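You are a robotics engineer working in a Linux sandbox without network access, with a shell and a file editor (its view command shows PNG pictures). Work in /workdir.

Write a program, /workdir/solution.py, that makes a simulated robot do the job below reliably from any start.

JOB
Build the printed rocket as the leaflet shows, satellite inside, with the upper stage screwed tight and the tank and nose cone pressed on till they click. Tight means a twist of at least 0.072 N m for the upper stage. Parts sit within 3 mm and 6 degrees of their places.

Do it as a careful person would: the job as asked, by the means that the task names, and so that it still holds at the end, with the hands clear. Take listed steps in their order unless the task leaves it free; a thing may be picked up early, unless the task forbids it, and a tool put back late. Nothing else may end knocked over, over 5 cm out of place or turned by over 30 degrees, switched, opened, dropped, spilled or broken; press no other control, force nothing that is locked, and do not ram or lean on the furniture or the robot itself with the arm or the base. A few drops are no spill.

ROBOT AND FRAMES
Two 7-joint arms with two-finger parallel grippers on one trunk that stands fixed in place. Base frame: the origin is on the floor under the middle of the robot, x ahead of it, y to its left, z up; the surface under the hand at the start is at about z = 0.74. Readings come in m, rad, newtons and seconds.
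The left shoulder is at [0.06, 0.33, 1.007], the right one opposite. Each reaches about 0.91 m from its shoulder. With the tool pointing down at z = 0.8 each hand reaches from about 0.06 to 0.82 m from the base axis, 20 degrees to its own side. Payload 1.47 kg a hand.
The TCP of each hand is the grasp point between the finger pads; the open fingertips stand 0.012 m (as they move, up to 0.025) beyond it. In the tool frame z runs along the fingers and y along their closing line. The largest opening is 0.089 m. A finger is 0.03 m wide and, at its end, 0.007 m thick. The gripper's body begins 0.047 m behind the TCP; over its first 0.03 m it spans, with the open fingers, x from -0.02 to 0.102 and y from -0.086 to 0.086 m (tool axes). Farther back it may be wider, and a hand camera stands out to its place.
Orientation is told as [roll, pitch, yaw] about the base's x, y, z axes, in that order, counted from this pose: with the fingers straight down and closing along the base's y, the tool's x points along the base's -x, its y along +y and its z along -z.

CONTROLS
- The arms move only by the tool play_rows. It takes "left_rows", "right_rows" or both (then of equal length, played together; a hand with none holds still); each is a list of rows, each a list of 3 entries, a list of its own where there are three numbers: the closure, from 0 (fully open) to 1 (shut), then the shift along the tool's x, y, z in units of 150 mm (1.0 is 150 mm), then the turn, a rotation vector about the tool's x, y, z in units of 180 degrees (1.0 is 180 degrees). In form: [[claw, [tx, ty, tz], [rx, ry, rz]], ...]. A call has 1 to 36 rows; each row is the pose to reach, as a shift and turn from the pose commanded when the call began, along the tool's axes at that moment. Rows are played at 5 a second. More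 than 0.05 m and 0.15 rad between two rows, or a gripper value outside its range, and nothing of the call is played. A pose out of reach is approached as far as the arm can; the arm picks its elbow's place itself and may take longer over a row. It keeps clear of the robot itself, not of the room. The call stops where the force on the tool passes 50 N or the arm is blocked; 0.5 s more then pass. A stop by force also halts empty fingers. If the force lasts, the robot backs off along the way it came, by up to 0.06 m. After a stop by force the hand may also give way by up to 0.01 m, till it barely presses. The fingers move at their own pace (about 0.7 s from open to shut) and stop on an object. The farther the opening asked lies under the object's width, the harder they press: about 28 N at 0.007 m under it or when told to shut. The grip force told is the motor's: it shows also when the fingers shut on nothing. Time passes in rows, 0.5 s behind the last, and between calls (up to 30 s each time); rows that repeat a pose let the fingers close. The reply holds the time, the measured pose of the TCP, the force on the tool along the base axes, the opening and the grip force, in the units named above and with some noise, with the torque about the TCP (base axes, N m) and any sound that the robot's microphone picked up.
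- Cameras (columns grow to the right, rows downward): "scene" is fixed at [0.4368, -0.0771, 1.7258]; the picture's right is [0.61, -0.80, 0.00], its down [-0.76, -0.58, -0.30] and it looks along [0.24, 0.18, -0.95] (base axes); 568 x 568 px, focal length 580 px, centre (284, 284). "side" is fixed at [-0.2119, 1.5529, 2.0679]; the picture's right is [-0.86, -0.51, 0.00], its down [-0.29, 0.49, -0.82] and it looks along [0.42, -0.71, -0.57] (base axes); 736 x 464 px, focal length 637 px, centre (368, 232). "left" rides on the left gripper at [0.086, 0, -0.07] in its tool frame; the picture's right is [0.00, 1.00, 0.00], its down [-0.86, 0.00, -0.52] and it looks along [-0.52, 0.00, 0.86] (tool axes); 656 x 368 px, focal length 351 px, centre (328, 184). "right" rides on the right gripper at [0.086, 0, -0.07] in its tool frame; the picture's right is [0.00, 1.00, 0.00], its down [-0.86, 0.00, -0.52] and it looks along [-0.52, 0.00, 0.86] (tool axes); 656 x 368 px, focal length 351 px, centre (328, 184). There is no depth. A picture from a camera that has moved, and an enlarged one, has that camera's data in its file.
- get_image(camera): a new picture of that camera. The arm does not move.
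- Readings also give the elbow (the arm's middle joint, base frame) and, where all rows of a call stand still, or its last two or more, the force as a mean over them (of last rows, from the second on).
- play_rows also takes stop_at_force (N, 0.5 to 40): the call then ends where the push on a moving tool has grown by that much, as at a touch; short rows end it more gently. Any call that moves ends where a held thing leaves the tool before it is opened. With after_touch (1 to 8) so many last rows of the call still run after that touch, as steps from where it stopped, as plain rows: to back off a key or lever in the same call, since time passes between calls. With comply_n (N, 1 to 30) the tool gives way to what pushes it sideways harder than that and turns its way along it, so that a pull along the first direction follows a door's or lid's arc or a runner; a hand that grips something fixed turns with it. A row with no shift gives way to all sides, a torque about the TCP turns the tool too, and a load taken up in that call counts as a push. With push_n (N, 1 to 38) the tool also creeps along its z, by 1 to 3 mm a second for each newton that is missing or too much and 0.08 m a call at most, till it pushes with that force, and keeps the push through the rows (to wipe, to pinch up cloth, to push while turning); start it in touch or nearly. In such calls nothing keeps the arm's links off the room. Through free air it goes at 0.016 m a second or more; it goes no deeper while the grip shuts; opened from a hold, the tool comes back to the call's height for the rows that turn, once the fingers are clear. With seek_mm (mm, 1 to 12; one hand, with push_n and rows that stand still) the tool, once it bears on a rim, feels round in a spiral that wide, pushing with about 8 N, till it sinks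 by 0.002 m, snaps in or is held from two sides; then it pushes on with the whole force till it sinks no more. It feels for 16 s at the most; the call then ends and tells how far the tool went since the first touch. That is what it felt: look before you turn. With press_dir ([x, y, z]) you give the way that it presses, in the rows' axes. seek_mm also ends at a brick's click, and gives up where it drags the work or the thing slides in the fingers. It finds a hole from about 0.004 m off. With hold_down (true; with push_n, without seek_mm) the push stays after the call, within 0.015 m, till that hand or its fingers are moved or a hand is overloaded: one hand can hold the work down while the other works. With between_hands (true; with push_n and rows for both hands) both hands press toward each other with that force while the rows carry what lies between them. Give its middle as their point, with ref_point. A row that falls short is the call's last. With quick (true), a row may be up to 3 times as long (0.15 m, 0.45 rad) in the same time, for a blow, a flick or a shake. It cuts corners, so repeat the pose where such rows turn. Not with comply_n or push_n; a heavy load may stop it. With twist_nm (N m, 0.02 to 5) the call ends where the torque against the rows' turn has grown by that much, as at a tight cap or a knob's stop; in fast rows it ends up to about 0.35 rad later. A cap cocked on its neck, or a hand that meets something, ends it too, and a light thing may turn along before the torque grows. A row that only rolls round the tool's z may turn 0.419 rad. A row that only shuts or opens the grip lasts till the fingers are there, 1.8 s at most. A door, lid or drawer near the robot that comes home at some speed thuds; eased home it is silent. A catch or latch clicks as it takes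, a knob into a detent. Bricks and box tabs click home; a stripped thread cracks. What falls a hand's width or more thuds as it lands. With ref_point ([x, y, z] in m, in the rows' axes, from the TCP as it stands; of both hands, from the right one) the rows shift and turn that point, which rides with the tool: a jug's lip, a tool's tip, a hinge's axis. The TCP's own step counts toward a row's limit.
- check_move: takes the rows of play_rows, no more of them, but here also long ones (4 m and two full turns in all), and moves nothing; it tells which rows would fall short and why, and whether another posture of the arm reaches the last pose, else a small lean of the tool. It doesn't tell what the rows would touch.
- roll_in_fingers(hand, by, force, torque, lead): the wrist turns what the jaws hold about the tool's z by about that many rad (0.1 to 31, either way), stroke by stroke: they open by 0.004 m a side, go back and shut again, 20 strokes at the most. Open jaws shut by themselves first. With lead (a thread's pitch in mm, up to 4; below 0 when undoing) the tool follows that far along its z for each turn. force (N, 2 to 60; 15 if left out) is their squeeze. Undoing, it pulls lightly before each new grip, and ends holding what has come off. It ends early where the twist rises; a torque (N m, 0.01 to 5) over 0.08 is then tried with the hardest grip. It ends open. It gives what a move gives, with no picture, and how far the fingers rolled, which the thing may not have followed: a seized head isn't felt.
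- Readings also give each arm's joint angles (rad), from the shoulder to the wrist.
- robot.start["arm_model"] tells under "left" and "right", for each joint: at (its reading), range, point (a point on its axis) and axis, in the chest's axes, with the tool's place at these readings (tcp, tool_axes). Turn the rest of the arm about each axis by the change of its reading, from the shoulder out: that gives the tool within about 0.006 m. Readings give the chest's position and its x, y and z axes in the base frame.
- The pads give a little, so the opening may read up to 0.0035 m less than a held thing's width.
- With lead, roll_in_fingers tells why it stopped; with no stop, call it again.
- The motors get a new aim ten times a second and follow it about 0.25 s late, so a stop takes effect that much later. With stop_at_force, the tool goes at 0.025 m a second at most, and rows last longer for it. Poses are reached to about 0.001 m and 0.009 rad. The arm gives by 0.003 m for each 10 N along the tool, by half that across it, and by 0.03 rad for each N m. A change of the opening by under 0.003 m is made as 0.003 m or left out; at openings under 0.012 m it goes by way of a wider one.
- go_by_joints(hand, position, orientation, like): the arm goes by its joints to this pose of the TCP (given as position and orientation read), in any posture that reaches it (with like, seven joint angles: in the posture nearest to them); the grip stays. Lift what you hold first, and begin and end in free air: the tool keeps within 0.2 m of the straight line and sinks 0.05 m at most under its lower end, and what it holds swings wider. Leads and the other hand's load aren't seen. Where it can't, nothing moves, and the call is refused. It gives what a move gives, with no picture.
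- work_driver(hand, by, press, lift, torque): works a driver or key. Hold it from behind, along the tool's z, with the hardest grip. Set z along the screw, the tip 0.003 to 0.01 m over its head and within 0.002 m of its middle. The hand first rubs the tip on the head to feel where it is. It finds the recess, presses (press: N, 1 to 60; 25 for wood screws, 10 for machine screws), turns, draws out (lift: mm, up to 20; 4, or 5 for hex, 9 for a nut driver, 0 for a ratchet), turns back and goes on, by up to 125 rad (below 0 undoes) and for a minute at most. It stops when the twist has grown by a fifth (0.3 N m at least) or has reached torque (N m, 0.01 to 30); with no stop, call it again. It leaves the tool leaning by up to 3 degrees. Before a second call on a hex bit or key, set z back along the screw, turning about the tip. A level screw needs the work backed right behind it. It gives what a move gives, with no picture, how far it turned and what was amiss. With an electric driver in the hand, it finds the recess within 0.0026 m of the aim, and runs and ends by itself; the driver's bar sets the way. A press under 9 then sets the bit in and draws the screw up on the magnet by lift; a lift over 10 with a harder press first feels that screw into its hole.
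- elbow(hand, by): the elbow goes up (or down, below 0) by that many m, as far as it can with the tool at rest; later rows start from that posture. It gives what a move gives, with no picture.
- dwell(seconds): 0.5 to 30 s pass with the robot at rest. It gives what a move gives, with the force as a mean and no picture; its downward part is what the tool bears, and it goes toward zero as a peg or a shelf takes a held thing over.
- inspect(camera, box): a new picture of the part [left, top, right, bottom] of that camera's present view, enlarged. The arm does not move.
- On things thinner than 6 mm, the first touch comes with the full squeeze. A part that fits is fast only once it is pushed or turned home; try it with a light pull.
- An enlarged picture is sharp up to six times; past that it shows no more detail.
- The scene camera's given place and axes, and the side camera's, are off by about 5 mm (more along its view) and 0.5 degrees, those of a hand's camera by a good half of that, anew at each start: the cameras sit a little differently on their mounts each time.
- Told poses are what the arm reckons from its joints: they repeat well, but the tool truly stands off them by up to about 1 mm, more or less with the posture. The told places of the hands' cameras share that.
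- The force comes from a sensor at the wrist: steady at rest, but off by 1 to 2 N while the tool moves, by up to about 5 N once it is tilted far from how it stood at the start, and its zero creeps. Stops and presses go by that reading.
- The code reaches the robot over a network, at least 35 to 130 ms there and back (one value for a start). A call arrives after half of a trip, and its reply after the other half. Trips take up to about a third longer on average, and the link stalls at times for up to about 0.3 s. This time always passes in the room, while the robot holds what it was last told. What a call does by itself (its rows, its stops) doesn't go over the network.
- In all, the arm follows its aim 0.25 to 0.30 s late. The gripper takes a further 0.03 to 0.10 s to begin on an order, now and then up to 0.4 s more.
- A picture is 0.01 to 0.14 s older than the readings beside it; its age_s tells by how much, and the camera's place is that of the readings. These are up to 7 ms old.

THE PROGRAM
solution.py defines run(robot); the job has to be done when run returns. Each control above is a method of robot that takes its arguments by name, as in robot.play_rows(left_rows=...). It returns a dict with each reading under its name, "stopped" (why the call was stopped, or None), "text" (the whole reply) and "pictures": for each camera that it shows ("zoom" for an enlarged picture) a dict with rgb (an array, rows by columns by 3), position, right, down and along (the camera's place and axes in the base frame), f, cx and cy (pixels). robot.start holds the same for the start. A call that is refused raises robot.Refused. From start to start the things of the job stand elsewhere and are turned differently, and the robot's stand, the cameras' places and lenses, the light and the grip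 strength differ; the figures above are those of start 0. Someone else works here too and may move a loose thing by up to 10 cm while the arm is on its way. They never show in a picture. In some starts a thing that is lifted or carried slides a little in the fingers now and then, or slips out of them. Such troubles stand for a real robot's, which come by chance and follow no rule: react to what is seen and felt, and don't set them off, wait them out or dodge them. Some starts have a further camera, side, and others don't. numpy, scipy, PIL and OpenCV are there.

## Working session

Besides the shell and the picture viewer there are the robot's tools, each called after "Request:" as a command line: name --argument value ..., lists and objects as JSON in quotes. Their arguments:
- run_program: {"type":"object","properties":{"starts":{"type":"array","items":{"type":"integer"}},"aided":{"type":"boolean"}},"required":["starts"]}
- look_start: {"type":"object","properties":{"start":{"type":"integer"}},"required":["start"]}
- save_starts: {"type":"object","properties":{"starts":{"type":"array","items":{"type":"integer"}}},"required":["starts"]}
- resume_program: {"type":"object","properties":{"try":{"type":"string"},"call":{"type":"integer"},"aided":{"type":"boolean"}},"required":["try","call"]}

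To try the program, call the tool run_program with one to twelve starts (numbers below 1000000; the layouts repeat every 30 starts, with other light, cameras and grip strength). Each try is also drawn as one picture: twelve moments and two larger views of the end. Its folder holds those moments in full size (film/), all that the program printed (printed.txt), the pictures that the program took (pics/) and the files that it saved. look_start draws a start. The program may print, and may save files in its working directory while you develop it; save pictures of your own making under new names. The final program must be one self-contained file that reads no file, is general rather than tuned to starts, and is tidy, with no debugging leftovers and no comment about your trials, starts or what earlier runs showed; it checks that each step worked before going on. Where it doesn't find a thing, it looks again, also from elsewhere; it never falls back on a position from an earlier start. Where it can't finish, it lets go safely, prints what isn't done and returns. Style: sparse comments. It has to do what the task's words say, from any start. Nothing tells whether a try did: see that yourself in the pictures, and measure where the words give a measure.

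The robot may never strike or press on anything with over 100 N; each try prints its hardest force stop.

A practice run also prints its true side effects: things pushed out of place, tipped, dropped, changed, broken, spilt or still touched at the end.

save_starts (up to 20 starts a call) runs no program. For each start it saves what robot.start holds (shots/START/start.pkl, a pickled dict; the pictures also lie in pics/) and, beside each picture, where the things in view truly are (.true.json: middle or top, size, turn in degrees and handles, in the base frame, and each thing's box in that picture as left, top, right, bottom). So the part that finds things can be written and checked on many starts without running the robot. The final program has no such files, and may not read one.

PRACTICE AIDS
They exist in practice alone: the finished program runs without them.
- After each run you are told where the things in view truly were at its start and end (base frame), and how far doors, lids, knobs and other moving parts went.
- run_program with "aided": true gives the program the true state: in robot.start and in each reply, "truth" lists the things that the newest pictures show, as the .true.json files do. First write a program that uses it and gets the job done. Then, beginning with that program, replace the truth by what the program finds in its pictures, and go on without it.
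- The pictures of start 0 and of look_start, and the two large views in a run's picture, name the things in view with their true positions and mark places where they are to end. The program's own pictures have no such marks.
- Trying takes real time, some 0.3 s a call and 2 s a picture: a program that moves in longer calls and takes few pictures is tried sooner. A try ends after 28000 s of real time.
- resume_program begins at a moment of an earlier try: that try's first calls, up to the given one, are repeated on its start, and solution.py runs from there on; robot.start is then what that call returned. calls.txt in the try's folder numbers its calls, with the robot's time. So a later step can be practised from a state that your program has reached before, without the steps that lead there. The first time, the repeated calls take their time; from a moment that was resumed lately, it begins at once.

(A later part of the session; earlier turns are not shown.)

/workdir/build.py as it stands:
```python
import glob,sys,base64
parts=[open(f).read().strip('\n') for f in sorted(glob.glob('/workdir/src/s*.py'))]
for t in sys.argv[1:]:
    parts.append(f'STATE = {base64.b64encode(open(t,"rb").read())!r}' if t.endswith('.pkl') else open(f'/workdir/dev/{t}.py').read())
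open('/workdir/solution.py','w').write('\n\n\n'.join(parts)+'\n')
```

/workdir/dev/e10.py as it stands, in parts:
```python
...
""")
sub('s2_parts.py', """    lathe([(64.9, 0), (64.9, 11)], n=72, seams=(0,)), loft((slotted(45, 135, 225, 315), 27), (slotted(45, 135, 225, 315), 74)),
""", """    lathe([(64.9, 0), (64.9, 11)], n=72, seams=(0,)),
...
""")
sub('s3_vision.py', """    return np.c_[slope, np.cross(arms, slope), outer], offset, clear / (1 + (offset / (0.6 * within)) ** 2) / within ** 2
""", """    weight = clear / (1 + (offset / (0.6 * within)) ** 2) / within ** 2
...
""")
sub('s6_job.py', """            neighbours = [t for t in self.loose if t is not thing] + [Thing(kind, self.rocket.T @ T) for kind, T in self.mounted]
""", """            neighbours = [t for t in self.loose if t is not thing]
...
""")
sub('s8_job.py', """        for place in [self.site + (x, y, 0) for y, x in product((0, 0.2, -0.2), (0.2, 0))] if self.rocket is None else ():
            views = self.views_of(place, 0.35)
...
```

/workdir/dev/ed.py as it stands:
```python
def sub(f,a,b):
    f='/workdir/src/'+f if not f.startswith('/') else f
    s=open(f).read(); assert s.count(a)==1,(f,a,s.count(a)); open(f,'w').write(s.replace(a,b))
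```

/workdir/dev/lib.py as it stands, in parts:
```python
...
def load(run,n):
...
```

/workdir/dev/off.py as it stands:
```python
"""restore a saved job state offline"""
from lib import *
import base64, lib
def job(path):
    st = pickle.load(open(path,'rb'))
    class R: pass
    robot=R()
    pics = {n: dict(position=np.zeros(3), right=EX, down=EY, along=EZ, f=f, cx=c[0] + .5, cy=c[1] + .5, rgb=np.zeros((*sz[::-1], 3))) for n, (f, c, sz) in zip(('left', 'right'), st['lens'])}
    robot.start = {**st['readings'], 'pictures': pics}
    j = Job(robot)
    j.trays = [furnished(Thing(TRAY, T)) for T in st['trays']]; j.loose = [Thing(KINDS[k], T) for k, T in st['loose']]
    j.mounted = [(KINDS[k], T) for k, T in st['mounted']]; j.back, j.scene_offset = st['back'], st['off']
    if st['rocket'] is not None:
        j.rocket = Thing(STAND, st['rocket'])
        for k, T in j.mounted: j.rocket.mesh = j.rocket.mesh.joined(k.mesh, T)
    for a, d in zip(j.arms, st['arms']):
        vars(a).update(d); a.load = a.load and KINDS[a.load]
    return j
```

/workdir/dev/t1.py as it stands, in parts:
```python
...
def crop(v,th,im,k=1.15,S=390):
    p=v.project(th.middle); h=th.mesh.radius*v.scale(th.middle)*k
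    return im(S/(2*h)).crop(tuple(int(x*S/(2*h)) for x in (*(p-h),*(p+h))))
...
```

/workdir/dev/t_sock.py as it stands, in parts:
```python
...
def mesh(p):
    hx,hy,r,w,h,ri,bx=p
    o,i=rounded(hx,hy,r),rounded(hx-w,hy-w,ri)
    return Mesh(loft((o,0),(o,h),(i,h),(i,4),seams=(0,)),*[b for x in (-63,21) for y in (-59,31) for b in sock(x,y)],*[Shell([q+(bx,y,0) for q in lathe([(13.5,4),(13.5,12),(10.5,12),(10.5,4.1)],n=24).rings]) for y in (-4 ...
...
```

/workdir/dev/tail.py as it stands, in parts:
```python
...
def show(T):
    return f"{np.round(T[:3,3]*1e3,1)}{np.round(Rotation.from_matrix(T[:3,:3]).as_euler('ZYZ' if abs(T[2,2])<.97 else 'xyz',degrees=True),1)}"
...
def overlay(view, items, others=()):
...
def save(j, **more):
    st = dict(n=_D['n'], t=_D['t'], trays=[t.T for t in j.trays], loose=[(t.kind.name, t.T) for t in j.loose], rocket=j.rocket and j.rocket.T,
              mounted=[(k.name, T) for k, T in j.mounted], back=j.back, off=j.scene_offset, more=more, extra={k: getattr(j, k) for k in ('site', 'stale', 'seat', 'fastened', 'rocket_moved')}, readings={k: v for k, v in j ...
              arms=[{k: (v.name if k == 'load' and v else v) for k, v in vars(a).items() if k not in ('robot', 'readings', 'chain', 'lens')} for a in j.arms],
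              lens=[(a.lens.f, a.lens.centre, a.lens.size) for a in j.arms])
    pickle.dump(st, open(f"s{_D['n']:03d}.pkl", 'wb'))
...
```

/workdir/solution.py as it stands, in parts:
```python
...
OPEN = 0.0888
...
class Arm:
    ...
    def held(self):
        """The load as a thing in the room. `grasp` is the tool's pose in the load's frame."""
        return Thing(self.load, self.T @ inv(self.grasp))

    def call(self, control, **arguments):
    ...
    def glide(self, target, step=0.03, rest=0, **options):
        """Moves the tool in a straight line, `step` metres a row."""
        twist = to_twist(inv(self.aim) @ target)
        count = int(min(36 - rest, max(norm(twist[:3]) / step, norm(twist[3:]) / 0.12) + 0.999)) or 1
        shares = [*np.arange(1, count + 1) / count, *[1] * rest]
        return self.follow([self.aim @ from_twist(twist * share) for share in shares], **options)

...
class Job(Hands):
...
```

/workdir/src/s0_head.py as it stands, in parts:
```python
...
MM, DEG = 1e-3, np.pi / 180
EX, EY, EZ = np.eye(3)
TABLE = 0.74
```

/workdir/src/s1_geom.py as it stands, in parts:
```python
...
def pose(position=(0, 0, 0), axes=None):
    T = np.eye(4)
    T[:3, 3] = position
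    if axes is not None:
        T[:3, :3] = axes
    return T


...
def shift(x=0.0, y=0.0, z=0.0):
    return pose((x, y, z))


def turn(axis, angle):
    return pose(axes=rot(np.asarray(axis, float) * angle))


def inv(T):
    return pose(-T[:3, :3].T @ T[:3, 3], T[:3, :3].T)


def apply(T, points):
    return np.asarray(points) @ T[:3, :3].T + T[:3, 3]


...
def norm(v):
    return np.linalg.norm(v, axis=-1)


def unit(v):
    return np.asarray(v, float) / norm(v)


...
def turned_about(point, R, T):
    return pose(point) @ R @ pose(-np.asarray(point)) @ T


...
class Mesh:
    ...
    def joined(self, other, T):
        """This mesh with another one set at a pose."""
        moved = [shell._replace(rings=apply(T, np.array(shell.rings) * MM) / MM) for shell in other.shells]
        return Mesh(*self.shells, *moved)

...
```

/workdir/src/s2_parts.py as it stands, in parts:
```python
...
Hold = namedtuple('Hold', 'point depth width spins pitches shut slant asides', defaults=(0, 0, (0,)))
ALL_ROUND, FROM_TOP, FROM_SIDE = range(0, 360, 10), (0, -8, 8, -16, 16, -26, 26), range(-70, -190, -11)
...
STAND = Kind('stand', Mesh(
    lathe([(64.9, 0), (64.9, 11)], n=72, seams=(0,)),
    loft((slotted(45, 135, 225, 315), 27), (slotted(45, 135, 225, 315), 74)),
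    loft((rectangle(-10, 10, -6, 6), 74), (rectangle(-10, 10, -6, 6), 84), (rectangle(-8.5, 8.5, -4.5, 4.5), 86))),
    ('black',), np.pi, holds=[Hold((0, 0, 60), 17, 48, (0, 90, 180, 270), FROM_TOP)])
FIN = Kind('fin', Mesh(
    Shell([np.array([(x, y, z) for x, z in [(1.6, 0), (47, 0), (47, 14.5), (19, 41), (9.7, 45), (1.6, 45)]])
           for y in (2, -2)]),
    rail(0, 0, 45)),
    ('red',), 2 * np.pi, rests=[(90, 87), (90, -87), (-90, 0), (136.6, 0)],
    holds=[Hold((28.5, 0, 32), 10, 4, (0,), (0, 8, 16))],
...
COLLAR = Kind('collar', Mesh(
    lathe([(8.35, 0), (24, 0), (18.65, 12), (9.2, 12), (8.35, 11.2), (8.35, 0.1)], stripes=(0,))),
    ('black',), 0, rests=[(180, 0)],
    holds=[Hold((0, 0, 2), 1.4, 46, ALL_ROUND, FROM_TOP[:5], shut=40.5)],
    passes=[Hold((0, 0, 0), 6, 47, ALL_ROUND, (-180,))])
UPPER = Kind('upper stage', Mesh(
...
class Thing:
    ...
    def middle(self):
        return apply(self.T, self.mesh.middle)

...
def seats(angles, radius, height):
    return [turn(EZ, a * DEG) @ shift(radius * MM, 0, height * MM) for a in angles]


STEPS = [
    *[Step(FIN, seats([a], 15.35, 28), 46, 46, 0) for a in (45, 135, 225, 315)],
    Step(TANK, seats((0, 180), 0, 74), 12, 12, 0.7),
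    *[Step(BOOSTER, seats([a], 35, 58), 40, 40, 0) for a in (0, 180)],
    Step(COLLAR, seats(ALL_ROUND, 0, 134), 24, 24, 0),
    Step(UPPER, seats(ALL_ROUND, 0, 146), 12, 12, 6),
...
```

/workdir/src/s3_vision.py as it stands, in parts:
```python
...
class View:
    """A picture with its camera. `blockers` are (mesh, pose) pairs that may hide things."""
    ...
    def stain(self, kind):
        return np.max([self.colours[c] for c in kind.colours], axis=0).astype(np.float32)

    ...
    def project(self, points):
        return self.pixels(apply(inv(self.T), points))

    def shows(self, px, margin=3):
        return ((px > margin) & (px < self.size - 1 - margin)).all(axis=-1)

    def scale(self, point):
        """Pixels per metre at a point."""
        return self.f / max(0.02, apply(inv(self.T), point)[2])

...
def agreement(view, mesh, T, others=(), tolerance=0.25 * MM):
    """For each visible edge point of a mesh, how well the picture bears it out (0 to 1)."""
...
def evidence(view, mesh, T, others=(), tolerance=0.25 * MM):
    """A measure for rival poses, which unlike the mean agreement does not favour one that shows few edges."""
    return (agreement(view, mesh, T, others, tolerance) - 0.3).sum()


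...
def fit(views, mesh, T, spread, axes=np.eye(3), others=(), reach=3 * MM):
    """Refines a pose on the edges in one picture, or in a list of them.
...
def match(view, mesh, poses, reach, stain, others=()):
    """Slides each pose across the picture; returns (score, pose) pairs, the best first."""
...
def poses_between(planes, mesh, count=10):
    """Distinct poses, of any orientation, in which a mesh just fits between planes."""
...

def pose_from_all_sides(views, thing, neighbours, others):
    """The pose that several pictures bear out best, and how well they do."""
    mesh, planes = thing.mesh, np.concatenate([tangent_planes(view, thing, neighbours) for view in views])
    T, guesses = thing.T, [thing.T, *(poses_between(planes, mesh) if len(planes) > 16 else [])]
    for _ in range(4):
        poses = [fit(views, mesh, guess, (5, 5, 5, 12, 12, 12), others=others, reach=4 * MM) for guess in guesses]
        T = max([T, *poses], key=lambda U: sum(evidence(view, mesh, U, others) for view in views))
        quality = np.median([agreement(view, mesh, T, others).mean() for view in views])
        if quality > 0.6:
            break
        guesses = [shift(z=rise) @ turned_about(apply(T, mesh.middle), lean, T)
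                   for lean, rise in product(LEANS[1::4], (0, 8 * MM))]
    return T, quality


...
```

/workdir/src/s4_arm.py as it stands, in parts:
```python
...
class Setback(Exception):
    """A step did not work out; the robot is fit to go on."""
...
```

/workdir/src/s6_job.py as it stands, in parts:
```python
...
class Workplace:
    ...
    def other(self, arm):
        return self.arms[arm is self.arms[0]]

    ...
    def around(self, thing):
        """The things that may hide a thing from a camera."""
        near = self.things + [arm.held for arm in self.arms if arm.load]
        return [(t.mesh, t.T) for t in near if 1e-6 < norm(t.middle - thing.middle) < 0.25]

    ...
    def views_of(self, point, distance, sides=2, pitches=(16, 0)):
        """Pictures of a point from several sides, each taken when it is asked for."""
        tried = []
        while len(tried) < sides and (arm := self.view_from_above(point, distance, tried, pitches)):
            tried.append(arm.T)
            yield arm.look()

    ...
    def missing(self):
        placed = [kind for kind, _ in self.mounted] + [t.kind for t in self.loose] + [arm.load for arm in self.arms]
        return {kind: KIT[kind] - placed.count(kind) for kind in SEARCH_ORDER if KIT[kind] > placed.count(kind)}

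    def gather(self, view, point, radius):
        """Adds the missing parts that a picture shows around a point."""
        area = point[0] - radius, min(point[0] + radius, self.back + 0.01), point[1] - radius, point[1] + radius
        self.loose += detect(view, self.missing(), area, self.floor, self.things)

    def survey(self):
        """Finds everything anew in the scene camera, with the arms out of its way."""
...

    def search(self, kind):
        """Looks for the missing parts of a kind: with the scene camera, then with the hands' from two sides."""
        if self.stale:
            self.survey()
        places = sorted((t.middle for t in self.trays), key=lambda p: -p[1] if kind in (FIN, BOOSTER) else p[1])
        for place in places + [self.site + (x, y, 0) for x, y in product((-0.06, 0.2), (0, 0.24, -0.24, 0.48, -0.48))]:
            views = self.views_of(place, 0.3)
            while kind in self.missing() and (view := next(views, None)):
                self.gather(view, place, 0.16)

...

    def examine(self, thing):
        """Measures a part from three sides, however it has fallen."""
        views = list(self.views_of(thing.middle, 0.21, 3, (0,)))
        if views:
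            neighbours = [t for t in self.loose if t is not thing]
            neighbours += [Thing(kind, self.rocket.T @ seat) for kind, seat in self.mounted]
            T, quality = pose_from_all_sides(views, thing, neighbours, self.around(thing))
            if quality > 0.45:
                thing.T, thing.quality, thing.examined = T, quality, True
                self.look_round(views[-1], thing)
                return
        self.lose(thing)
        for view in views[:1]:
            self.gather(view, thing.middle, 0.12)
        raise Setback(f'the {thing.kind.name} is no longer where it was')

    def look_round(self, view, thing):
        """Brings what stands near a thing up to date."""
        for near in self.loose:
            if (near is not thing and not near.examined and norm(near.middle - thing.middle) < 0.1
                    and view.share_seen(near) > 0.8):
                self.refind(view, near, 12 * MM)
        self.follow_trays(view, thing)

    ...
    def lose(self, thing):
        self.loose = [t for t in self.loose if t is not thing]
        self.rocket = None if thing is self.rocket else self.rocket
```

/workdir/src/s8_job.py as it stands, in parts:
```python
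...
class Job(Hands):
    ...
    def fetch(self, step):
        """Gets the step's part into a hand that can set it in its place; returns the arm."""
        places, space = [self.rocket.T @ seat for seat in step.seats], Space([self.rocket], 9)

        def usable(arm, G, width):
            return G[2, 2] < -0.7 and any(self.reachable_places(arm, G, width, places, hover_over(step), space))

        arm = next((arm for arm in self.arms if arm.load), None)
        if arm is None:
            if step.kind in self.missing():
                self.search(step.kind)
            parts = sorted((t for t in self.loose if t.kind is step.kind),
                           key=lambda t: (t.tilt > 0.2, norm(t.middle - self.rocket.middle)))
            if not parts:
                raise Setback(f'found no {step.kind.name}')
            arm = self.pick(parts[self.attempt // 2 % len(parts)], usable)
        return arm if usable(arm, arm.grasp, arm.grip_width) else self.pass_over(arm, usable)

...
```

```bash
cd /workdir/dev && cat > e11.py <<'E'
from ed import sub
sub('s3_vision.py', '''    T, guesses = thing.T, [thing.T, *(poses_between(planes, mesh) if len(planes) > 16 else [])]
    for _ in range(4):
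        poses = [fit(views, mesh, guess, (5, 5, 5, 12, 12, 12), others=others, reach=4 * MM) for guess in guesses]
        T = max([T, *poses], key=lambda U: sum(evidence(view, mesh, U, others) for view in views))
''', '''    tumbled = [turned_about(thing.middle, pose(axes=R), thing.T) for R in Rotation.random(150, 0).as_matrix()]
    twins = [other.middle for other in neighbours if other.kind is thing.kind]
    T, guesses = thing.T, [thing.T, *(poses_between(planes, mesh) if len(planes) > 16 else [])]
    guesses += [U for view in views for _, U in match(view, mesh, tumbled, 0.02, view.stain(thing.kind), others)[:4]]
    for _ in range(4):
        poses = [fit(views, mesh, guess, (5, 5, 5, 12, 12, 12), others=others, reach=4 * MM) for guess in guesses]
        poses = [U for U in poses if all(norm(apply(U, mesh.middle) - twin) > 8 * MM for twin in twins)]
        T = max([T, *poses], key=lambda U: sum(evidence(view, mesh, U, others) for view in views))
''')
sub('s6_job.py', '''    def search(self, kind):
        """Looks for the missing parts of a kind: with the scene camera, then with the hands' from two sides."""
        if self.stale:
            self.survey()
        places''', '''    def on_rocket(self, thing):
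        return norm((thing.middle - self.rocket.middle)[:2]) < 0.075

    def search_rocket(self, kind):
        """Looks whether a part has fallen on top of the rocket, where from afar it seems to lie on the foot."""
        doubtful = [t for t in self.loose if t.kind is kind and self.on_rocket(t)]
        if doubtful or kind in self.missing():
            top = self.rocket.mesh.vertices[:, 2].max()
            part, known = Thing(kind, self.rocket.T @ shift(z=top - kind.mesh.middle[2]) @ pose(-kind.mesh.middle * (1, 1, 0))), self.loose
            self.loose = [t for t in known if t not in doubtful]
            self.loose = self.loose + [part] if self.see_all_round(part) else known

    def search(self, kind):
        """Looks for the missing parts of a kind: with the scene camera, then with the hands' from several sides."""
        if self.stale:
            self.survey()
        self.search_rocket(kind)
        places''')
sub('s6_job.py', '''    def examine(self, thing):
        """Measures a part from three sides, however it has fallen."""
        views = list(self.views_of(thing.middle, 0.21, 3, (0,)))
        if views:
            neighbours = [t for t in self.loose if t is not thing]
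            neighbours += [Thing(kind, self.rocket.T @ seat) for kind, seat in self.mounted]
            T, quality = pose_from_all_sides(views, thing, neighbours, self.around(thing))
            if quality > 0.45:
                thing.T, thing.quality, thing.examined = T, quality, True
                self.look_round(views[-1], thing)
                return
        self.lose(thing)
        for view in views[:1]:
            self.gather(view, thing.middle, 0.12)
        raise Setback(f'the {thing.kind.name} is no longer where it was')
''', '''    def see_all_round(self, thing):
        """Measures a part from three sides, however it has fallen; tells whether it is there."""
        views = list(self.views_of(thing.middle, 0.21, 3, (0,)))
        neighbours = [t for t in self.loose if t is not thing]
        neighbours += [Thing(kind, self.rocket.T @ seat) for kind, seat in self.mounted]
        T, quality = pose_from_all_sides(views, thing, neighbours, self.around(thing)) if views else (None, 0)
        if quality > 0.45:
            thing.T, thing.quality, thing.examined = T, quality, True
            self.look_round(views[-1], thing)
        return quality > 0.45

    def examine(self, thing):
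        if not self.see_all_round(thing):
            self.lose(thing)
            raise Setback(f'the {thing.kind.name} is no longer where it was')
''')
sub('s8_job.py', "key=lambda t: (t.tilt > 0.2, norm(t.middle - self.rocket.middle)))", "key=lambda t: (not self.on_rocket(t), t.tilt > 0.2, norm(t.middle - self.rocket.middle)))")
E
python3 e11.py && cat > t_36.py <<'E'
from off import *
import json,time
def pic(n):
    d=json.load(open(f'/workdir/runs/035_start36/pics/{n}.json')); d['rgb']=np.array(Image.open(f'/workdir/runs/035_start36/pics/{n}.png').convert('RGB')); return View(d)
names=[os.path.basename(f)[:-5] for f in glob.glob('/workdir/runs/035_start36/pics/*.json')]
for n in sorted(names,key=lambda n:int(n.split('_')[0])):
    if 318<int(n.split('_')[0])<380:
        v=pic(n); px=v.project(np.array([.436,-.003,.89]))
        if v.shows(px,10): print(n,px.round(),round(v.scale(np.array([.436,-.003,.89]))))
E
python3 t_36.py
```

```text
330_left [469. 278.] 2252
332_left [184. 264.] 2283
```

```bash
cd /workdir/dev && cat > e12.py <<'E'
from ed import sub
sub('s3_vision.py', '''    tumbled = [turned_about(thing.middle, pose(axes=R), thing.T) for R in Rotation.random(150, 0).as_matrix()]
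    twins =''', '''    twins =''')
sub('s3_vision.py', '''    T, guesses = thing.T, [thing.T, *(poses_between(planes, mesh) if len(planes) > 16 else [])]
    guesses += [U for view in views for _, U in match(view, mesh, tumbled, 0.02, view.stain(thing.kind), others)[:4]]
''', '''    T, guesses = thing.T, [thing.T, *tumbled_poses(views, thing, others)]
    guesses += poses_between(planes, mesh) if len(planes) > 16 else []
''')
sub('s3_vision.py', '''def pose_from_all_sides(''', '''def tumbled_poses(views, thing, others):
    """Poses of any orientation that match one picture, each at the distance that suits the other pictures."""
    mesh = thing.mesh
    poses = [thing.T] + [turned_about(thing.middle, pose(axes=R), thing.T) for R in Rotation.random(150, 0).as_matrix()]
    for view in views:
        for _, T in match(view, mesh, poses, 0.025, view.stain(thing.kind), others)[:3]:
            ray = unit(apply(T, mesh.middle) - view.T[:3, 3])
            yield max((pose(ray * distance * MM) @ T for distance in range(-30, 31, 5)),
                      key=lambda U: sum(evidence(v, mesh, U, others, 1.5 * MM) for v in views if v is not view))


def pose_from_all_sides(''')
sub('s6_job.py', '''            top = self.rocket.mesh.vertices[:, 2].max()
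            part, known = Thing(kind, self.rocket.T @ shift(z=top - kind.mesh.middle[2]) @ pose(-kind.mesh.middle * (1, 1, 0))), self.loose
''', '''            top = EZ * self.rocket.mesh.vertices[:, 2].max()
            part, known = Thing(kind, self.rocket.T @ pose(top - kind.mesh.middle)), self.loose
''')
E
python3 e12.py && cat > t_36.py <<'E'
from off import *
import json,time
def pic(n,c=np.eye(4)):
    d=json.load(open(f'/workdir/runs/035_start36/pics/{n}.json')); d['rgb']=np.array(Image.open(f'/workdir/runs/035_start36/pics/{n}.png').convert('RGB')); return View(d,c)
mesh=STAND.mesh
for s in STEPS[:7]: mesh=mesh.joined(s.kind.mesh,s.seats[0])
R=shift(.431,-.003,TABLE)@turn(EZ,49*DEG)
views=[pic('330_left'),pic('332_left'),pic('311_zoom')]
for v in views:
    T=fit(v,mesh,R,(8,8,8,.3,.3,2),reach=6*MM); T=fit(v,mesh,T,(3,3,3,.3,.3,2)); print(agreement(v,mesh,T).mean()); v.T=R@inv(T)@v.T
th=Thing(COLLAR,R@pose(EZ*mesh.vertices[:,2].max()-COLLAR.mesh.middle))
for vs in (views[:2],views):
  t=time.time(); T,q=pose_from_all_sides(vs,th,[],[(mesh,R)]); print(q,apply(T,th.mesh.middle),show(T),time.time()-t)
r=[]
for v in views:
    im=overlay(v,[(th.mesh,T)],up=3,others=[(mesh,R)]); c=(v.project(apply(T,th.mesh.middle))*3).astype(int)
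    r.append(np.array(im.crop((c[0]-220,c[1]-220,c[0]+220,c[1]+220))))
Image.fromarray(np.hstack(r)).save('/workdir/v/a.png')
E
rm -f ../v/a.png; python3 t_36.py
```

```text
0.5530313782728113
0.5817240550564277
0.6509284898174815
0.7742860246290775 [ 0.441 -0.003  0.897] [436.5   -2.95 892.73] [-1.62 50.61 81.17] 11.567643165588379
0.7277119198781085 [ 0.441 -0.003  0.896] [436.65  -2.98 892.63] [-1.55 50.36 79.69] 24.243027448654175
```

View /workdir/v/a.png

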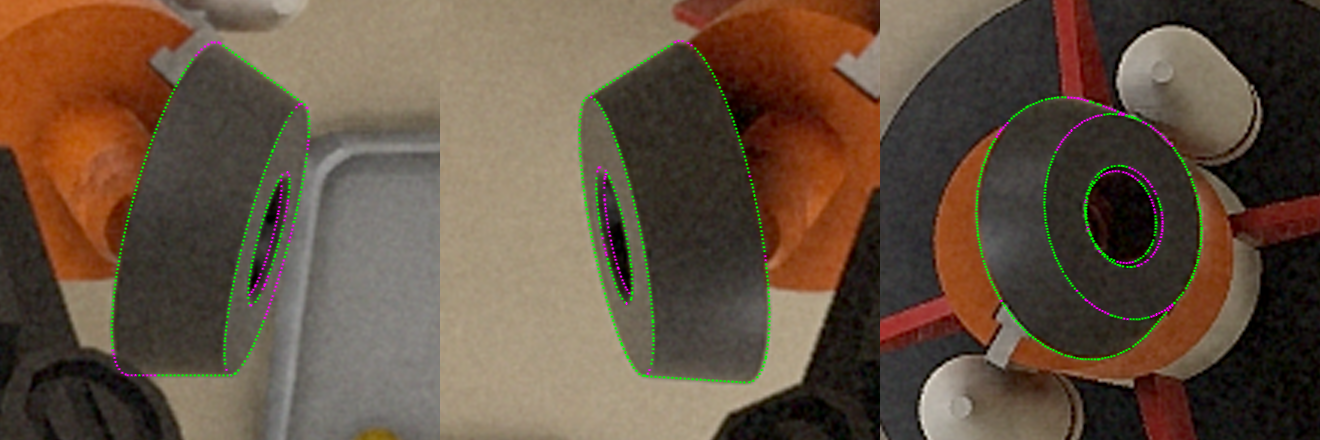

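```bash
cd /workdir/dev && cat > e13.py <<'E'
from ed import sub
sub('s2_parts.py', """    passes=[Hold((0, 0, 0), 6, 47, ALL_ROUND, (-180,))])""", """    passes=[Hold((0, 0, 0), 6, 47, ALL_ROUND, (-180,))],
    makeshifts=[Hold((0, 0, 0), 6, 47, ALL_ROUND, (46, -46, 75, -75, 105, -105, 135, -135))])""")
E
python3 e13.py && cat > xp.py <<'E'
# stress: lets go of some parts over or beside the rocket
_carry = Job.carry
def carry(self, arm, places, hover):
    if 'rng' not in _D:
        _D['rng'] = np.random.default_rng(int(abs(arm.robot.start['left_position'][0]) * 1e4) + SEED)
        _D['drop'] = list(_D['rng'].choice(DROPS, NDROP, replace=False))
        log('will drop', _D['drop'])
    rng = _D['rng']
    place = _carry(self, arm, places, hover)
    if arm.load.name in _D['drop'] and norm(place[:2, 3] - self.rocket.T[:2, 3]) < 0.05 and arm.load is not STAND and (arm.load is not FIN or rng.random() < 0.5):
        _D['drop'].remove(arm.load.name)
        off = unit((np.array([0.65, 0.25 * arm.chain.side, 0]) - self.rocket.middle) * (1, 1, 0)) * rng.choice([0.004, 0.008, 0.015, 0.03, 0.05])
        arm.glide(pose(off + EZ * rng.uniform(0, 0.01)) @ arm.aim)
        log('DROP', arm.load.name, f'{norm(off)*1e3:.0f}', show(arm.held.T))
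        d = arm.T[:3, :3].T @ np.r_[rng.normal(0, 0.004, 2), 0.006] / 0.15
        arm.claw = 1 - (arm.width + 0.012) / OPEN; arm.load = None
        arm.call('play_rows', **{f'{arm.name}_rows': [[arm.claw, list(d * i), [0, 0, 0]] for i in (1, 2, 3)]}); arm.aim = arm.T
        raise Setback('dropped on purpose')
    return place
Job.carry = carry
_mount2 = Job.mount
def mount(self, step):
    if 'rng' in _D and not self.attempt and _D['rng'].random() < 0.15:
        top = EZ * self.rocket.mesh.vertices[:, 2].max()
        log('PHANTOM TEST', step.kind.name, self.see_all_round(Thing(step.kind, self.rocket.T @ pose(top - step.kind.mesh.middle))))
    return _mount2(self, step)
Job.mount = mount
TRIES = 7
SEED, NDROP, DROPS = 3, 4, ['tank', 'booster', 'collar', 'upper stage', 'satellite', 'nose cone', 'fin']
E
cd .. && python3 build.py tail xp && python3 -m py_compile solution.py && grep -nE '^.{121,}$' src/*.py
```

```text
(no output)
```

Request:
run_program --starts '[2,5,9,12,15,18,21,25,28,3]' --aided true

```text
start 2: the program ran to its end; ended at 899 s after 328 calls; force stops 0; side effects: rk stage is still touched; picture: runs/036_start2/film.png
truly, at the start (base frame, m): rocket stand middle [0.675, 0.047, 0.783], turned 86.0 degrees; rocket fin middle [0.564, 0.307, 0.766], turned -90.0 degrees; rocket fin middle [0.648, 0.307, 0.766], turned -90.0 degrees; rocket fin middle [0.564, 0.217, 0.766], turned -90.0 degrees; rocket fin middle [0.648, 0.217, 0.766], turned -90.0 degrees; rocket booster middle [0.701, 0.311, 0.785], turned 0.0 degrees; rocket booster middle [0.701, 0.221, 0.785], turned 0.0 degrees; rocket collar middle [0.679, -0.214, 0.75], turned -88.0 degrees; model satellite middle [0.527, -0.17, 0.756], turned -88.0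 degrees; fuel tank middle [0.672, -0.118, 0.786], turned -83.0 degrees; upper stage middle [0.59, -0.116, 0.764], turned -88.0 degrees; nose cone middle [0.593, -0.185, 0.762], turned 158.0 degrees; fin tray middle [0.626, 0.266, 0.748], turned -90.0 degrees; rocket section tray middle [0.611, -0.168, 0.747], turned -88.0 degrees
truly, at the end (base frame, m): rocket stand middle [0.386, -0.003, 0.783], turned 45.0 degrees; rocket fin middle [0.386, -0.042, 0.79], turned -90.0 degrees; rocket fin middle [0.425, -0.005, 0.79], turned -3.0 degrees; rocket fin middle [0.386, 0.035, 0.79], turned 90.0 degrees; rocket fin middle [0.348, -0.004, 0.79], turned -180.0 degrees; rocket booster middle [0.408, 0.018, 0.839], turned 45.0 degrees; rocket booster middle [0.365, -0.025, 0.839], turned -136.0 degrees; rocket collar middle [0.386, -0.003, 0.88], turned -80.0 degrees; model satellite middle [0.527, -0.17, 0.756], turned -88.0 degrees; fuel tank middle [0.386, -0.003, 0.856], turned -135.0 degrees; upper stage middle [0.178, -0.269, 0.746], turned 0.0 degrees; nose cone middle [0.593, -0.185, 0.762], turned 158.0 degrees
Setback: the stand is no longer where it was.
Setback: dropped on purpose.
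Setback: dropped on purpose.
Setback: missed the booster.
Setback: missed the booster.
Setback: dropped on purpose.
Setback: found no way to take the upper stage.
Setback: found no way to take the upper stage.
Setback: found no way to take the upper stage.
Setback: found no way to take the upper stage.
Setback: found no way to take the upper stage.
Setback: found no way to take the upper stage.
Not done: upper stage, satellite, nose cone.

start 5: the program ran to its end; ended at 1192 s after 444 calls; force stops 0; side effects: none; picture: runs/036_start5/film.png
truly, at the start (base frame, m): rocket stand middle [0.63, -0.003, 0.783], turned -7.0 degrees; rocket fin middle [0.613, 0.266, 0.766], turned -90.0 degrees; rocket fin middle [0.697, 0.266, 0.766], turned -90.0 degrees; rocket fin middle [0.613, 0.176, 0.766], turned -90.0 degrees; rocket fin middle [0.697, 0.176, 0.766], turned -90.0 degrees; rocket booster middle [0.75, 0.27, 0.785], turned 0.0 degrees; rocket booster middle [0.75, 0.18, 0.785], turned 0.0 degrees; rocket collar middle [0.729, -0.257, 0.75], turned -85.0 degrees; model satellite middle [0.576, -0.224, 0.756], turned -85.0 degrees; fuel tank middle [0.716, -0.162, 0.786], turned -80.0 degrees; upper stage middle [0.64, -0.19, 0.764], turned -173.0 degrees; nose cone middle [0.636, -0.24, 0.762], turned 160.0 degrees; fin tray middle [0.675, 0.225, 0.748], turned -90.0 degrees; teal t-shirt middle [0.807, -0.552, 0.788], its own corners (two of the hem, then the upper outer ends) [[0.713, -0.561, 0.747], [0.817, -0.534, 0.746], [0.726, -0.682, 0.756], [0.738, -0.493, 0.745]], the middle of its top edge [0.917, -0.585, 0.749], 12% lying open; wash basket middle [0.815, -0.575, 0.782], turned -90.0 degrees
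truly, at the end (base frame, m): rocket stand middle [0.422, 0.003, 0.783], turned 33.0 degrees; rocket fin middle [0.384, 0.01, 0.79], turned 168.0 degrees; rocket fin middle [0.459, -0.005, 0.79], turned -12.0 degrees; rocket fin middle [0.43, 0.041, 0.79], turned 78.0 degrees; rocket fin middle [0.414, -0.035, 0.79], turned -102.0 degrees; rocket booster middle [0.396, -0.013, 0.839], turned -148.0 degrees; rocket booster middle [0.447, 0.018, 0.839], turned 32.0 degrees; rocket collar middle [0.422, 0.003, 0.88], turned -61.0 degrees; model satellite middle [0.486, -0.543, 0.748], turned -177.0 degrees; fuel tank middle [0.422, 0.003, 0.856], turned 32.0 degrees; upper stage middle [0.422, 0.003, 0.906], turned 123.0 degrees; nose cone middle [0.636, -0.24, 0.762], turned 160.0 degrees
Setback: dropped on purpose.
Setback: the booster is no longer where it was.
Setback: the booster does not go in.
Setback: the booster does not go in.
Setback: the booster does not go in.
Setback: missed the upper stage.
Setback: dropped on purpose.
Setback: dropped on purpose.
Setback: found no way to take the satellite.
Setback: found no way to take the satellite.
Setback: found no way to take the satellite.
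Setback: found no way to take the satellite.
Setback: found no way to take the satellite.
Setback: found no way to take the satellite.
Not done: satellite, nose cone.

start 9: the program ran to its end; ended at 957 s after 384 calls; force stops 0; side effects: none; picture: runs/036_start9/film.png
truly, at the start (base frame, m): rocket stand middle [0.67, 0.008, 0.783], turned -94.0 degrees; rocket fin middle [0.613, 0.266, 0.766], turned -90.0 degrees; rocket fin middle [0.697, 0.266, 0.766], turned -90.0 degrees; rocket fin middle [0.613, 0.176, 0.766], turned -90.0 degrees; rocket fin middle [0.697, 0.176, 0.766], turned -90.0 degrees; rocket booster middle [0.75, 0.27, 0.785], turned 0.0 degrees; rocket booster middle [0.75, 0.18, 0.785], turned 0.0 degrees; rocket collar middle [0.747, -0.264, 0.75], turned -87.0 degrees; model satellite middle [0.595, -0.223, 0.756], turned -87.0 degrees; fuel tank middle [0.739, -0.168, 0.786], turned -82.0 degrees; upper stage middle [0.61, -0.299, 0.764], turned 59.0 degrees; nose cone middle [0.692, -0.27, 0.762], turned -27.0 degrees; rocket section tray middle [0.679, -0.219, 0.747], turned -87.0 degrees
truly, at the end (base frame, m): rocket stand middle [0.448, -0.004, 0.783], turned -137.0 degrees; rocket fin middle [0.487, -0.005, 0.79], turned -1.0 degrees; rocket fin middle [0.45, 0.035, 0.79], turned 88.0 degrees; rocket fin middle [0.447, -0.043, 0.79], turned -92.0 degrees; rocket fin middle [0.409, -0.003, 0.79], turned 178.0 degrees; rocket booster middle [0.47, 0.016, 0.839], turned 42.0 degrees; rocket booster middle [0.426, -0.024, 0.839], turned -138.0 degrees; rocket collar middle [0.448, -0.004, 0.88], turned 113.0 degrees; model satellite middle [0.448, -0.004, 0.93], turned -61.0 degrees; fuel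 tank middle [0.448, -0.004, 0.856], turned 42.0 degrees; upper stage middle [0.448, -0.004, 0.906], turned 145.0 degrees; nose cone middle [0.448, -0.004, 0.948], turned 115.0 degrees
Setback: the fin slipped out of the fingers.
Setback: dropped on purpose.
Setback: dropped on purpose.
Setback: dropped on purpose.
Setback: the satellite is no longer where it was.
Setback: dropped on purpose.
The rocket is built.

start 12: the program ran to its end; ended at 1016 s after 396 calls; force stops 0; side effects: none; picture: runs/036_start12/film.png
truly, at the start (base frame, m): rocket stand middle [0.554, -0.044, 0.783], turned 137.0 degrees; rocket fin middle [0.567, 0.222, 0.766], turned -91.0 degrees; rocket fin middle [0.651, 0.221, 0.766], turned -91.0 degrees; rocket fin middle [0.566, 0.132, 0.766], turned -91.0 degrees; rocket fin middle [0.65, 0.131, 0.766], turned -91.0 degrees; rocket booster middle [0.704, 0.224, 0.785], turned -1.0 degrees; rocket booster middle [0.703, 0.134, 0.785], turned -1.0 degrees; rocket collar middle [0.691, -0.313, 0.75], turned -90.0 degrees; model satellite middle [0.541, -0.265, 0.756], turned -90.0 degrees; fuel tank middle [0.673, -0.229, 0.768], turned -177.0 degrees; upper stage middle [0.613, -0.245, 0.764], turned 11.0 degrees; nose cone middle [0.641, -0.351, 0.762], turned 5.0 degrees; rocket section tray middle [0.625, -0.265, 0.747], turned -90.0 degrees; fin tray middle [0.628, 0.18, 0.748], turned -91.0 degrees
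truly, at the end (base frame, m): rocket stand middle [0.392, -0.001, 0.783], turned -137.0 degrees; rocket fin middle [0.394, 0.037, 0.79], turned 88.0 degrees; rocket fin middle [0.39, -0.04, 0.79], turned -92.0 degrees; rocket fin middle [0.431, -0.003, 0.79], turned -2.0 degrees; rocket fin middle [0.354, 0.0, 0.79], turned 178.0 degrees; rocket booster middle [0.37, -0.021, 0.839], turned -138.0 degrees; rocket booster middle [0.415, 0.018, 0.839], turned 42.0 degrees; rocket collar middle [0.392, -0.002, 0.88], turned 42.0 degrees; fuel tank middle [0.392, -0.001, 0.856], turned 42.0 degrees; upper stage middle [0.392, -0.001, 0.906], turned -108.0 degrees; nose cone middle [0.392, -0.001, 0.948], turned 100.0 degrees
Setback: the stand is no longer where it was.
Setback: dropped on purpose.
Setback: dropped on purpose.
Setback: dropped on purpose.
Setback: dropped on purpose.
The rocket is built.

start 15: the program ran to its end; ended at 1561 s after 621 calls; force stops 0; side effects: none; picture: runs/036_start15/film.png
truly, at the start (base frame, m): rocket stand middle [0.56, -0.041, 0.783], turned 163.0 degrees; rocket fin middle [0.563, 0.217, 0.766], turned -90.0 degrees; rocket fin middle [0.647, 0.217, 0.766], turned -90.0 degrees; rocket fin middle [0.563, 0.127, 0.766], turned -90.0 degrees; rocket fin middle [0.647, 0.127, 0.766], turned -90.0 degrees; rocket booster middle [0.7, 0.22, 0.785], turned 0.0 degrees; rocket booster middle [0.7, 0.13, 0.785], turned 0.0 degrees; rocket collar middle [0.691, -0.313, 0.75], turned -90.0 degrees; model satellite middle [0.541, -0.265, 0.756], turned -90.0 degrees; fuel tank middle [0.67, -0.237, 0.768], turned -156.0 degrees; upper stage middle [0.554, -0.212, 0.764], turned 73.0 degrees; nose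 cone middle [0.605, -0.317, 0.773], turned -90.0 degrees; rocket section tray middle [0.625, -0.265, 0.747], turned -90.0 degrees; fin tray middle [0.625, 0.175, 0.748], turned -90.0 degrees
truly, at the end (base frame, m): rocket stand middle [0.391, 0.0, 0.783], turned -135.0 degrees; rocket fin middle [0.353, 0.0, 0.79], turned -180.0 degrees; rocket fin middle [0.43, 0.001, 0.79], turned 0.0 degrees; rocket fin middle [0.391, 0.039, 0.79], turned 90.0 degrees; rocket fin middle [0.391, -0.039, 0.79], turned -90.0 degrees; rocket booster middle [0.37, -0.021, 0.839], turned -136.0 degrees; rocket booster middle [0.413, 0.021, 0.839], turned 44.0 degrees; rocket collar middle [0.391, 0.0, 0.88], turned -98.0 degrees; model satellite middle [0.541, -0.265, 0.756], turned -90.0 degrees; fuel tank middle [0.391, 0.0, 0.856], turned -136.0 degrees; upper stage middle [0.428, -0.036, 0.772], turned 114.0 degrees; nose cone middle [0.605, -0.317, 0.773], turned -90.0 degrees
Setback: the stand is no longer where it was.
Setback: dropped on purpose.
Setback: dropped on purpose.
Setback: the booster is no longer where it was.
Setback: the booster does not go in.
Setback: the booster does not go in.
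Setback: the booster does not go in.
Setback: dropped on purpose.
Setback: found no upper stage.
Setback: found no upper stage.
Setback: found no upper stage.
Setback: found no way to take the upper stage.
Setback: found no way to take the upper stage.
Setback: found no way to take the upper stage.
Not done: upper stage, satellite, nose cone.

start 18: the program ran to its end; ended at 1382 s after 510 calls; force stops 0; side effects: none; picture: runs/036_start18/film.png
truly, at the start (base frame, m): rocket stand middle [0.676, 0.076, 0.783], turned -90.0 degrees; rocket fin middle [0.563, 0.317, 0.766], turned -90.0 degrees; rocket fin middle [0.647, 0.317, 0.766], turned -90.0 degrees; rocket fin middle [0.563, 0.227, 0.766], turned -90.0 degrees; rocket fin middle [0.647, 0.227, 0.766], turned -90.0 degrees; rocket booster middle [0.7, 0.32, 0.785], turned 0.0 degrees; rocket booster middle [0.7, 0.23, 0.785], turned 0.0 degrees; rocket collar middle [0.654, -0.243, 0.75], turned -65.0 degrees; model satellite middle [0.538, -0.161, 0.756], turned -91.0 degrees; fuel tank middle [0.699, -0.128, 0.768], turned -73.0 degrees; upper stage middle [0.603, -0.111, 0.764], turned -91.0 degrees; nose cone middle [0.611, -0.179, 0.762], turned -61.0 degrees; rocket section tray middle [0.622, -0.163, 0.747], turned -91.0 degrees; fin tray middle [0.625, 0.275, 0.748], turned -90.0 degrees
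truly, at the end (base frame, m): rocket stand middle [0.387, 0.003, 0.783], turned -135.0 degrees; rocket fin middle [0.388, 0.042, 0.79], turned 90.0 degrees; rocket fin middle [0.348, 0.003, 0.79], turned 180.0 degrees; rocket fin middle [0.387, -0.036, 0.79], turned -90.0 degrees; rocket fin middle [0.426, 0.003, 0.79], turned 0.0 degrees; rocket booster middle [0.409, 0.024, 0.839], turned 44.0 degrees; rocket booster middle [0.365, -0.017, 0.839], turned -140.0 degrees; rocket collar middle [0.387, 0.003, 0.88], turned 77.0 degrees; model satellite middle [0.538, -0.161, 0.756], turned -91.0 degrees; fuel tank middle [0.387, 0.003, 0.856], turned -135.0 degrees; upper stage middle [0.422, -0.03, 0.772], turned -70.0 degrees; nose cone middle [0.61, -0.179, 0.762], turned -69.0 degrees; fin tray middle [0.625, 0.275, 0.748], turned -90.0 degrees
Setback: dropped on purpose.
Setback: the booster is no longer where it was.
Setback: cannot see how the booster sits in the fingers.
Setback: cannot reach a place for the booster.
Setback: the booster has to be taken anew.
Setback: dropped on purpose.
Setback: the collar is no longer where it was.
Setback: dropped on purpose.
Setback: found no upper stage.
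Setback: found no way to take the upper stage.
Setback: found no way to take the upper stage.
Setback: found no way to take the upper stage.
Setback: found no way to take the upper stage.
Setback: found no way to take the upper stage.
Not done: upper stage, satellite, nose cone.

start 21: the program ran to its end; ended at 1347 s after 467 calls; force stops 0; side effects: none; picture: runs/036_start21/film.png
truly, at the start (base frame, m): rocket stand middle [0.64, -0.042, 0.783], turned 29.0 degrees; rocket fin middle [0.616, 0.221, 0.766], turned -90.0 degrees; rocket fin middle [0.7, 0.22, 0.766], turned -90.0 degrees; rocket fin middle [0.616, 0.131, 0.766], turned -90.0 degrees; rocket fin middle [0.7, 0.13, 0.766], turned -90.0 degrees; rocket booster middle [0.753, 0.224, 0.785], turned 0.0 degrees; rocket booster middle [0.753, 0.134, 0.785], turned 0.0 degrees; rocket collar middle [0.746, -0.347, 0.75], turned -147.0 degrees; model satellite middle [0.591, -0.265, 0.756], turned -90.0 degrees; fuel tank middle [0.747, -0.246, 0.768], turned -42.0 degrees; upper stage middle [0.649, -0.244, 0.764], turned 35.0 degrees; nose cone middle [0.641, -0.34, 0.762], turned 128.0 degrees; fin tray middle [0.678, 0.179, 0.748], turned -90.0 degrees
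truly, at the end (base frame, m): rocket stand middle [0.442, -0.002, 0.783], turned 43.0 degrees; rocket fin middle [0.403, 0.0, 0.79], turned 178.0 degrees; rocket fin middle [0.48, -0.003, 0.79], turned 0.0 degrees; rocket fin middle [0.443, 0.037, 0.79], turned 88.0 degrees; rocket fin middle [0.44, -0.04, 0.79], turned -92.0 degrees; rocket booster middle [0.42, -0.022, 0.839], turned -138.0 degrees; rocket booster middle [0.464, 0.019, 0.839], turned 43.0 degrees; rocket collar middle [0.442, -0.002, 0.88], turned -89.0 degrees; model satellite middle [0.518, -0.715, 0.748], turned 88.0 degrees; fuel tank middle [0.442, -0.002, 0.856], turned 43.0 degrees; upper stage middle [0.442, -0.002, 0.906], turned 88.0 degrees; nose cone middle [0.645, -0.342, 0.762], turned 132.0 degrees
Setback: dropped on purpose.
Setback: dropped on purpose.
Setback: the collar slipped out of the fingers.
Setback: dropped on purpose.
Setback: found no way to take the collar.
Setback: the collar is no longer where it was.
Setback: cannot see how the collar sits in the fingers.
Setback: the collar slipped out of the fingers.
Setback: the upper stage is no longer where it was.
Setback: dropped on purpose.
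Setback: found no way to take the satellite.
Setback: found no way to take the satellite.
Setback: found no way to take the satellite.
Setback: found no way to take the satellite.
Setback: found no way to take the satellite.
Setback: found no way to take the satellite.
Not done: satellite, nose cone.

start 25: the program ran to its end; ended at 849 s after 338 calls; force stops 0; side effects: none; picture: runs/036_start25/film.png
truly, at the start (base frame, m): rocket stand middle [0.578, -0.101, 0.783], turned -169.0 degrees; rocket fin middle [0.569, 0.174, 0.766], turned -95.0 degrees; rocket fin middle [0.653, 0.166, 0.766], turned -95.0 degrees; rocket fin middle [0.561, 0.084, 0.766], turned -95.0 degrees; rocket fin middle [0.644, 0.077, 0.766], turned -95.0 degrees; rocket booster middle [0.706, 0.165, 0.785], turned -5.0 degrees; rocket booster middle [0.698, 0.076, 0.785], turned -5.0 degrees; rocket collar middle [0.681, -0.348, 0.75], turned 134.0 degrees; model satellite middle [0.541, -0.315, 0.756], turned -90.0 degrees; fuel tank middle [0.687, -0.267, 0.786], turned -85.0 degrees; upper stage middle [0.601, -0.308, 0.764], turned 40.0 degrees; nose cone middle [0.605, -0.367, 0.773], turned -90.0 degrees; rocket section tray middle [0.625, -0.315, 0.747], turned -90.0 degrees; fin tray middle [0.627, 0.127, 0.748], turned -95.0 degrees
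truly, at the end (base frame, m): rocket stand middle [0.431, -0.013, 0.783], turned 177.0 degrees; rocket fin middle [0.46, 0.013, 0.79], turned 42.0 degrees; rocket fin middle [0.402, -0.039, 0.79], turned -138.0 degrees; rocket fin middle [0.457, -0.041, 0.79], turned -48.0 degrees; rocket fin middle [0.405, 0.016, 0.79], turned 132.0 degrees; rocket booster middle [0.46, -0.015, 0.839], turned -5.0 degrees; rocket booster middle [0.401, -0.011, 0.839], turned 175.0 degrees; rocket collar middle [0.43, -0.012, 0.88], turned 127.0 degrees; model satellite middle [0.764, -0.15, 0.748], turned 14.0 degrees; fuel tank middle [0.431, -0.013, 0.856], turned 175.0 degrees; upper stage middle [0.431, -0.013, 0.906], turned 79.0 degrees; nose cone middle [0.605, -0.367, 0.773], turned -90.0 degrees; rocket section tray middle [0.625, -0.315, 0.747], turned -90.0 degrees
Setback: dropped on purpose.
Setback: the fin has to be taken anew.
Setback: dropped on purpose.
Setback: the rocket is no longer where it was.
Setback: the booster has to be taken anew.
Setback: dropped on purpose.
Setback: found no way to take the satellite.
Setback: found no way to take the satellite.
Setback: found no way to take the satellite.
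Setback: found no way to take the satellite.
Setback: found no way to take the satellite.
Setback: found no way to take the satellite.
Not done: satellite, nose cone.

start 28: the program ran to its end; ended at 763 s after 249 calls; force stops 0; side effects: none; picture: runs/036_start28/film.png
truly, at the start (base frame, m): rocket stand middle [0.689, 0.006, 0.783], turned -162.0 degrees; rocket fin middle [0.613, 0.266, 0.766], turned -90.0 degrees; rocket fin middle [0.697, 0.266, 0.766], turned -90.0 degrees; rocket fin middle [0.613, 0.176, 0.766], turned -90.0 degrees; rocket fin middle [0.697, 0.176, 0.766], turned -90.0 degrees; rocket booster middle [0.75, 0.27, 0.785], turned 0.0 degrees; rocket booster middle [0.75, 0.18, 0.785], turned 0.0 degrees; rocket collar middle [0.711, -0.244, 0.75], turned -179.0 degrees; model satellite middle [0.591, -0.215, 0.756], turned -90.0 degrees; fuel tank middle [0.737, -0.167, 0.786], turned -85.0 degrees; upper stage middle [0.655, -0.163, 0.764], turned -90.0 degrees; nose cone middle [0.618, -0.288, 0.762], turned -36.0 degrees
truly, at the end (base frame, m): rocket stand middle [0.445, -0.002, 0.783], turned 49.0 degrees; rocket fin middle [0.442, 0.037, 0.79], turned 94.0 degrees; rocket fin middle [0.406, -0.005, 0.79], turned -176.0 degrees; rocket fin middle [0.447, -0.04, 0.79], turned -86.0 degrees; rocket fin middle [0.483, 0.001, 0.79], turned 4.0 degrees; rocket booster middle [0.465, 0.021, 0.839], turned 49.0 degrees; rocket booster middle [0.425, -0.024, 0.839], turned -132.0 degrees; rocket collar middle [0.446, -0.003, 0.898], turned -159.0 degrees; model satellite middle [0.591, -0.215, 0.756], turned -90.0 degrees; fuel tank middle [0.445, -0.002, 0.856], turned 49.0 degrees; upper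 stage middle [0.655, -0.163, 0.764], turned -90.0 degrees; nose cone middle [0.618, -0.288, 0.762], turned -36.0 degrees
Setback: dropped on purpose.
Setback: dropped on purpose.
Setback: found no way to take the collar.
Setback: found no way to take the collar.
Setback: found no way to take the collar.
Setback: found no way to take the collar.
Setback: found no way to take the collar.
Setback: found no way to take the collar.
Not done: collar, upper stage, satellite, nose cone.

start 3: the program ran to its end; ended at 1005 s after 437 calls; force stops 0; side effects: none; picture: runs/036_start3/film.png
truly, at the start (base frame, m): rocket stand middle [0.714, 0.037, 0.783], turned 179.0 degrees; rocket fin middle [0.613, 0.317, 0.766], turned -90.0 degrees; rocket fin middle [0.697, 0.317, 0.766], turned -90.0 degrees; rocket fin middle [0.613, 0.227, 0.766], turned -90.0 degrees; rocket fin middle [0.697, 0.227, 0.766], turned -90.0 degrees; rocket booster middle [0.75, 0.32, 0.785], turned 0.0 degrees; rocket booster middle [0.75, 0.23, 0.785], turned 0.0 degrees; rocket collar middle [0.739, -0.212, 0.75], turned -90.0 degrees; model satellite middle [0.589, -0.163, 0.756], turned -90.0 degrees; fuel tank middle [0.735, -0.116, 0.786], turned -85.0 degrees; upper stage middle [0.641, -0.131, 0.764], turned 6.0 degrees; nose cone middle [0.653, -0.216, 0.773], turned -90.0 degrees; rocket section tray middle [0.673, -0.164, 0.747], turned -90.0 degrees
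truly, at the end (base frame, m): rocket stand middle [0.447, -0.006, 0.783], turned -126.0 degrees; rocket fin middle [0.485, 0.0, 0.79], turned 9.0 degrees; rocket fin middle [0.453, -0.044, 0.79], turned -81.0 degrees; rocket fin middle [0.441, 0.032, 0.79], turned 99.0 degrees; rocket fin middle [0.409, -0.012, 0.79], turned -171.0 degrees; rocket booster middle [0.429, -0.031, 0.839], turned -126.0 degrees; rocket booster middle [0.465, 0.018, 0.839], turned 54.0 degrees; rocket collar middle [0.447, -0.006, 0.88], turned 171.0 degrees; model satellite middle [0.589, -0.163, 0.756], turned -90.0 degrees; fuel tank middle [0.447, -0.006, 0.856], turned 54.0 degrees; upper stage middle [0.447, -0.006, 0.912], turned 45.0 degrees; nose cone middle [0.653, -0.216, 0.773], turned -90.0 degrees
Setback: dropped on purpose.
Setback: dropped on purpose.
Setback: dropped on purpose.
Setback: dropped on purpose.
Setback: the upper stage is stuck.
Setback: the upper stage is stuck.
Setback: the upper stage is stuck.
Setback: the upper stage is stuck.
Setback: the upper stage is stuck.
Setback: the upper stage is stuck.
Not done: upper stage, satellite, nose cone.
```

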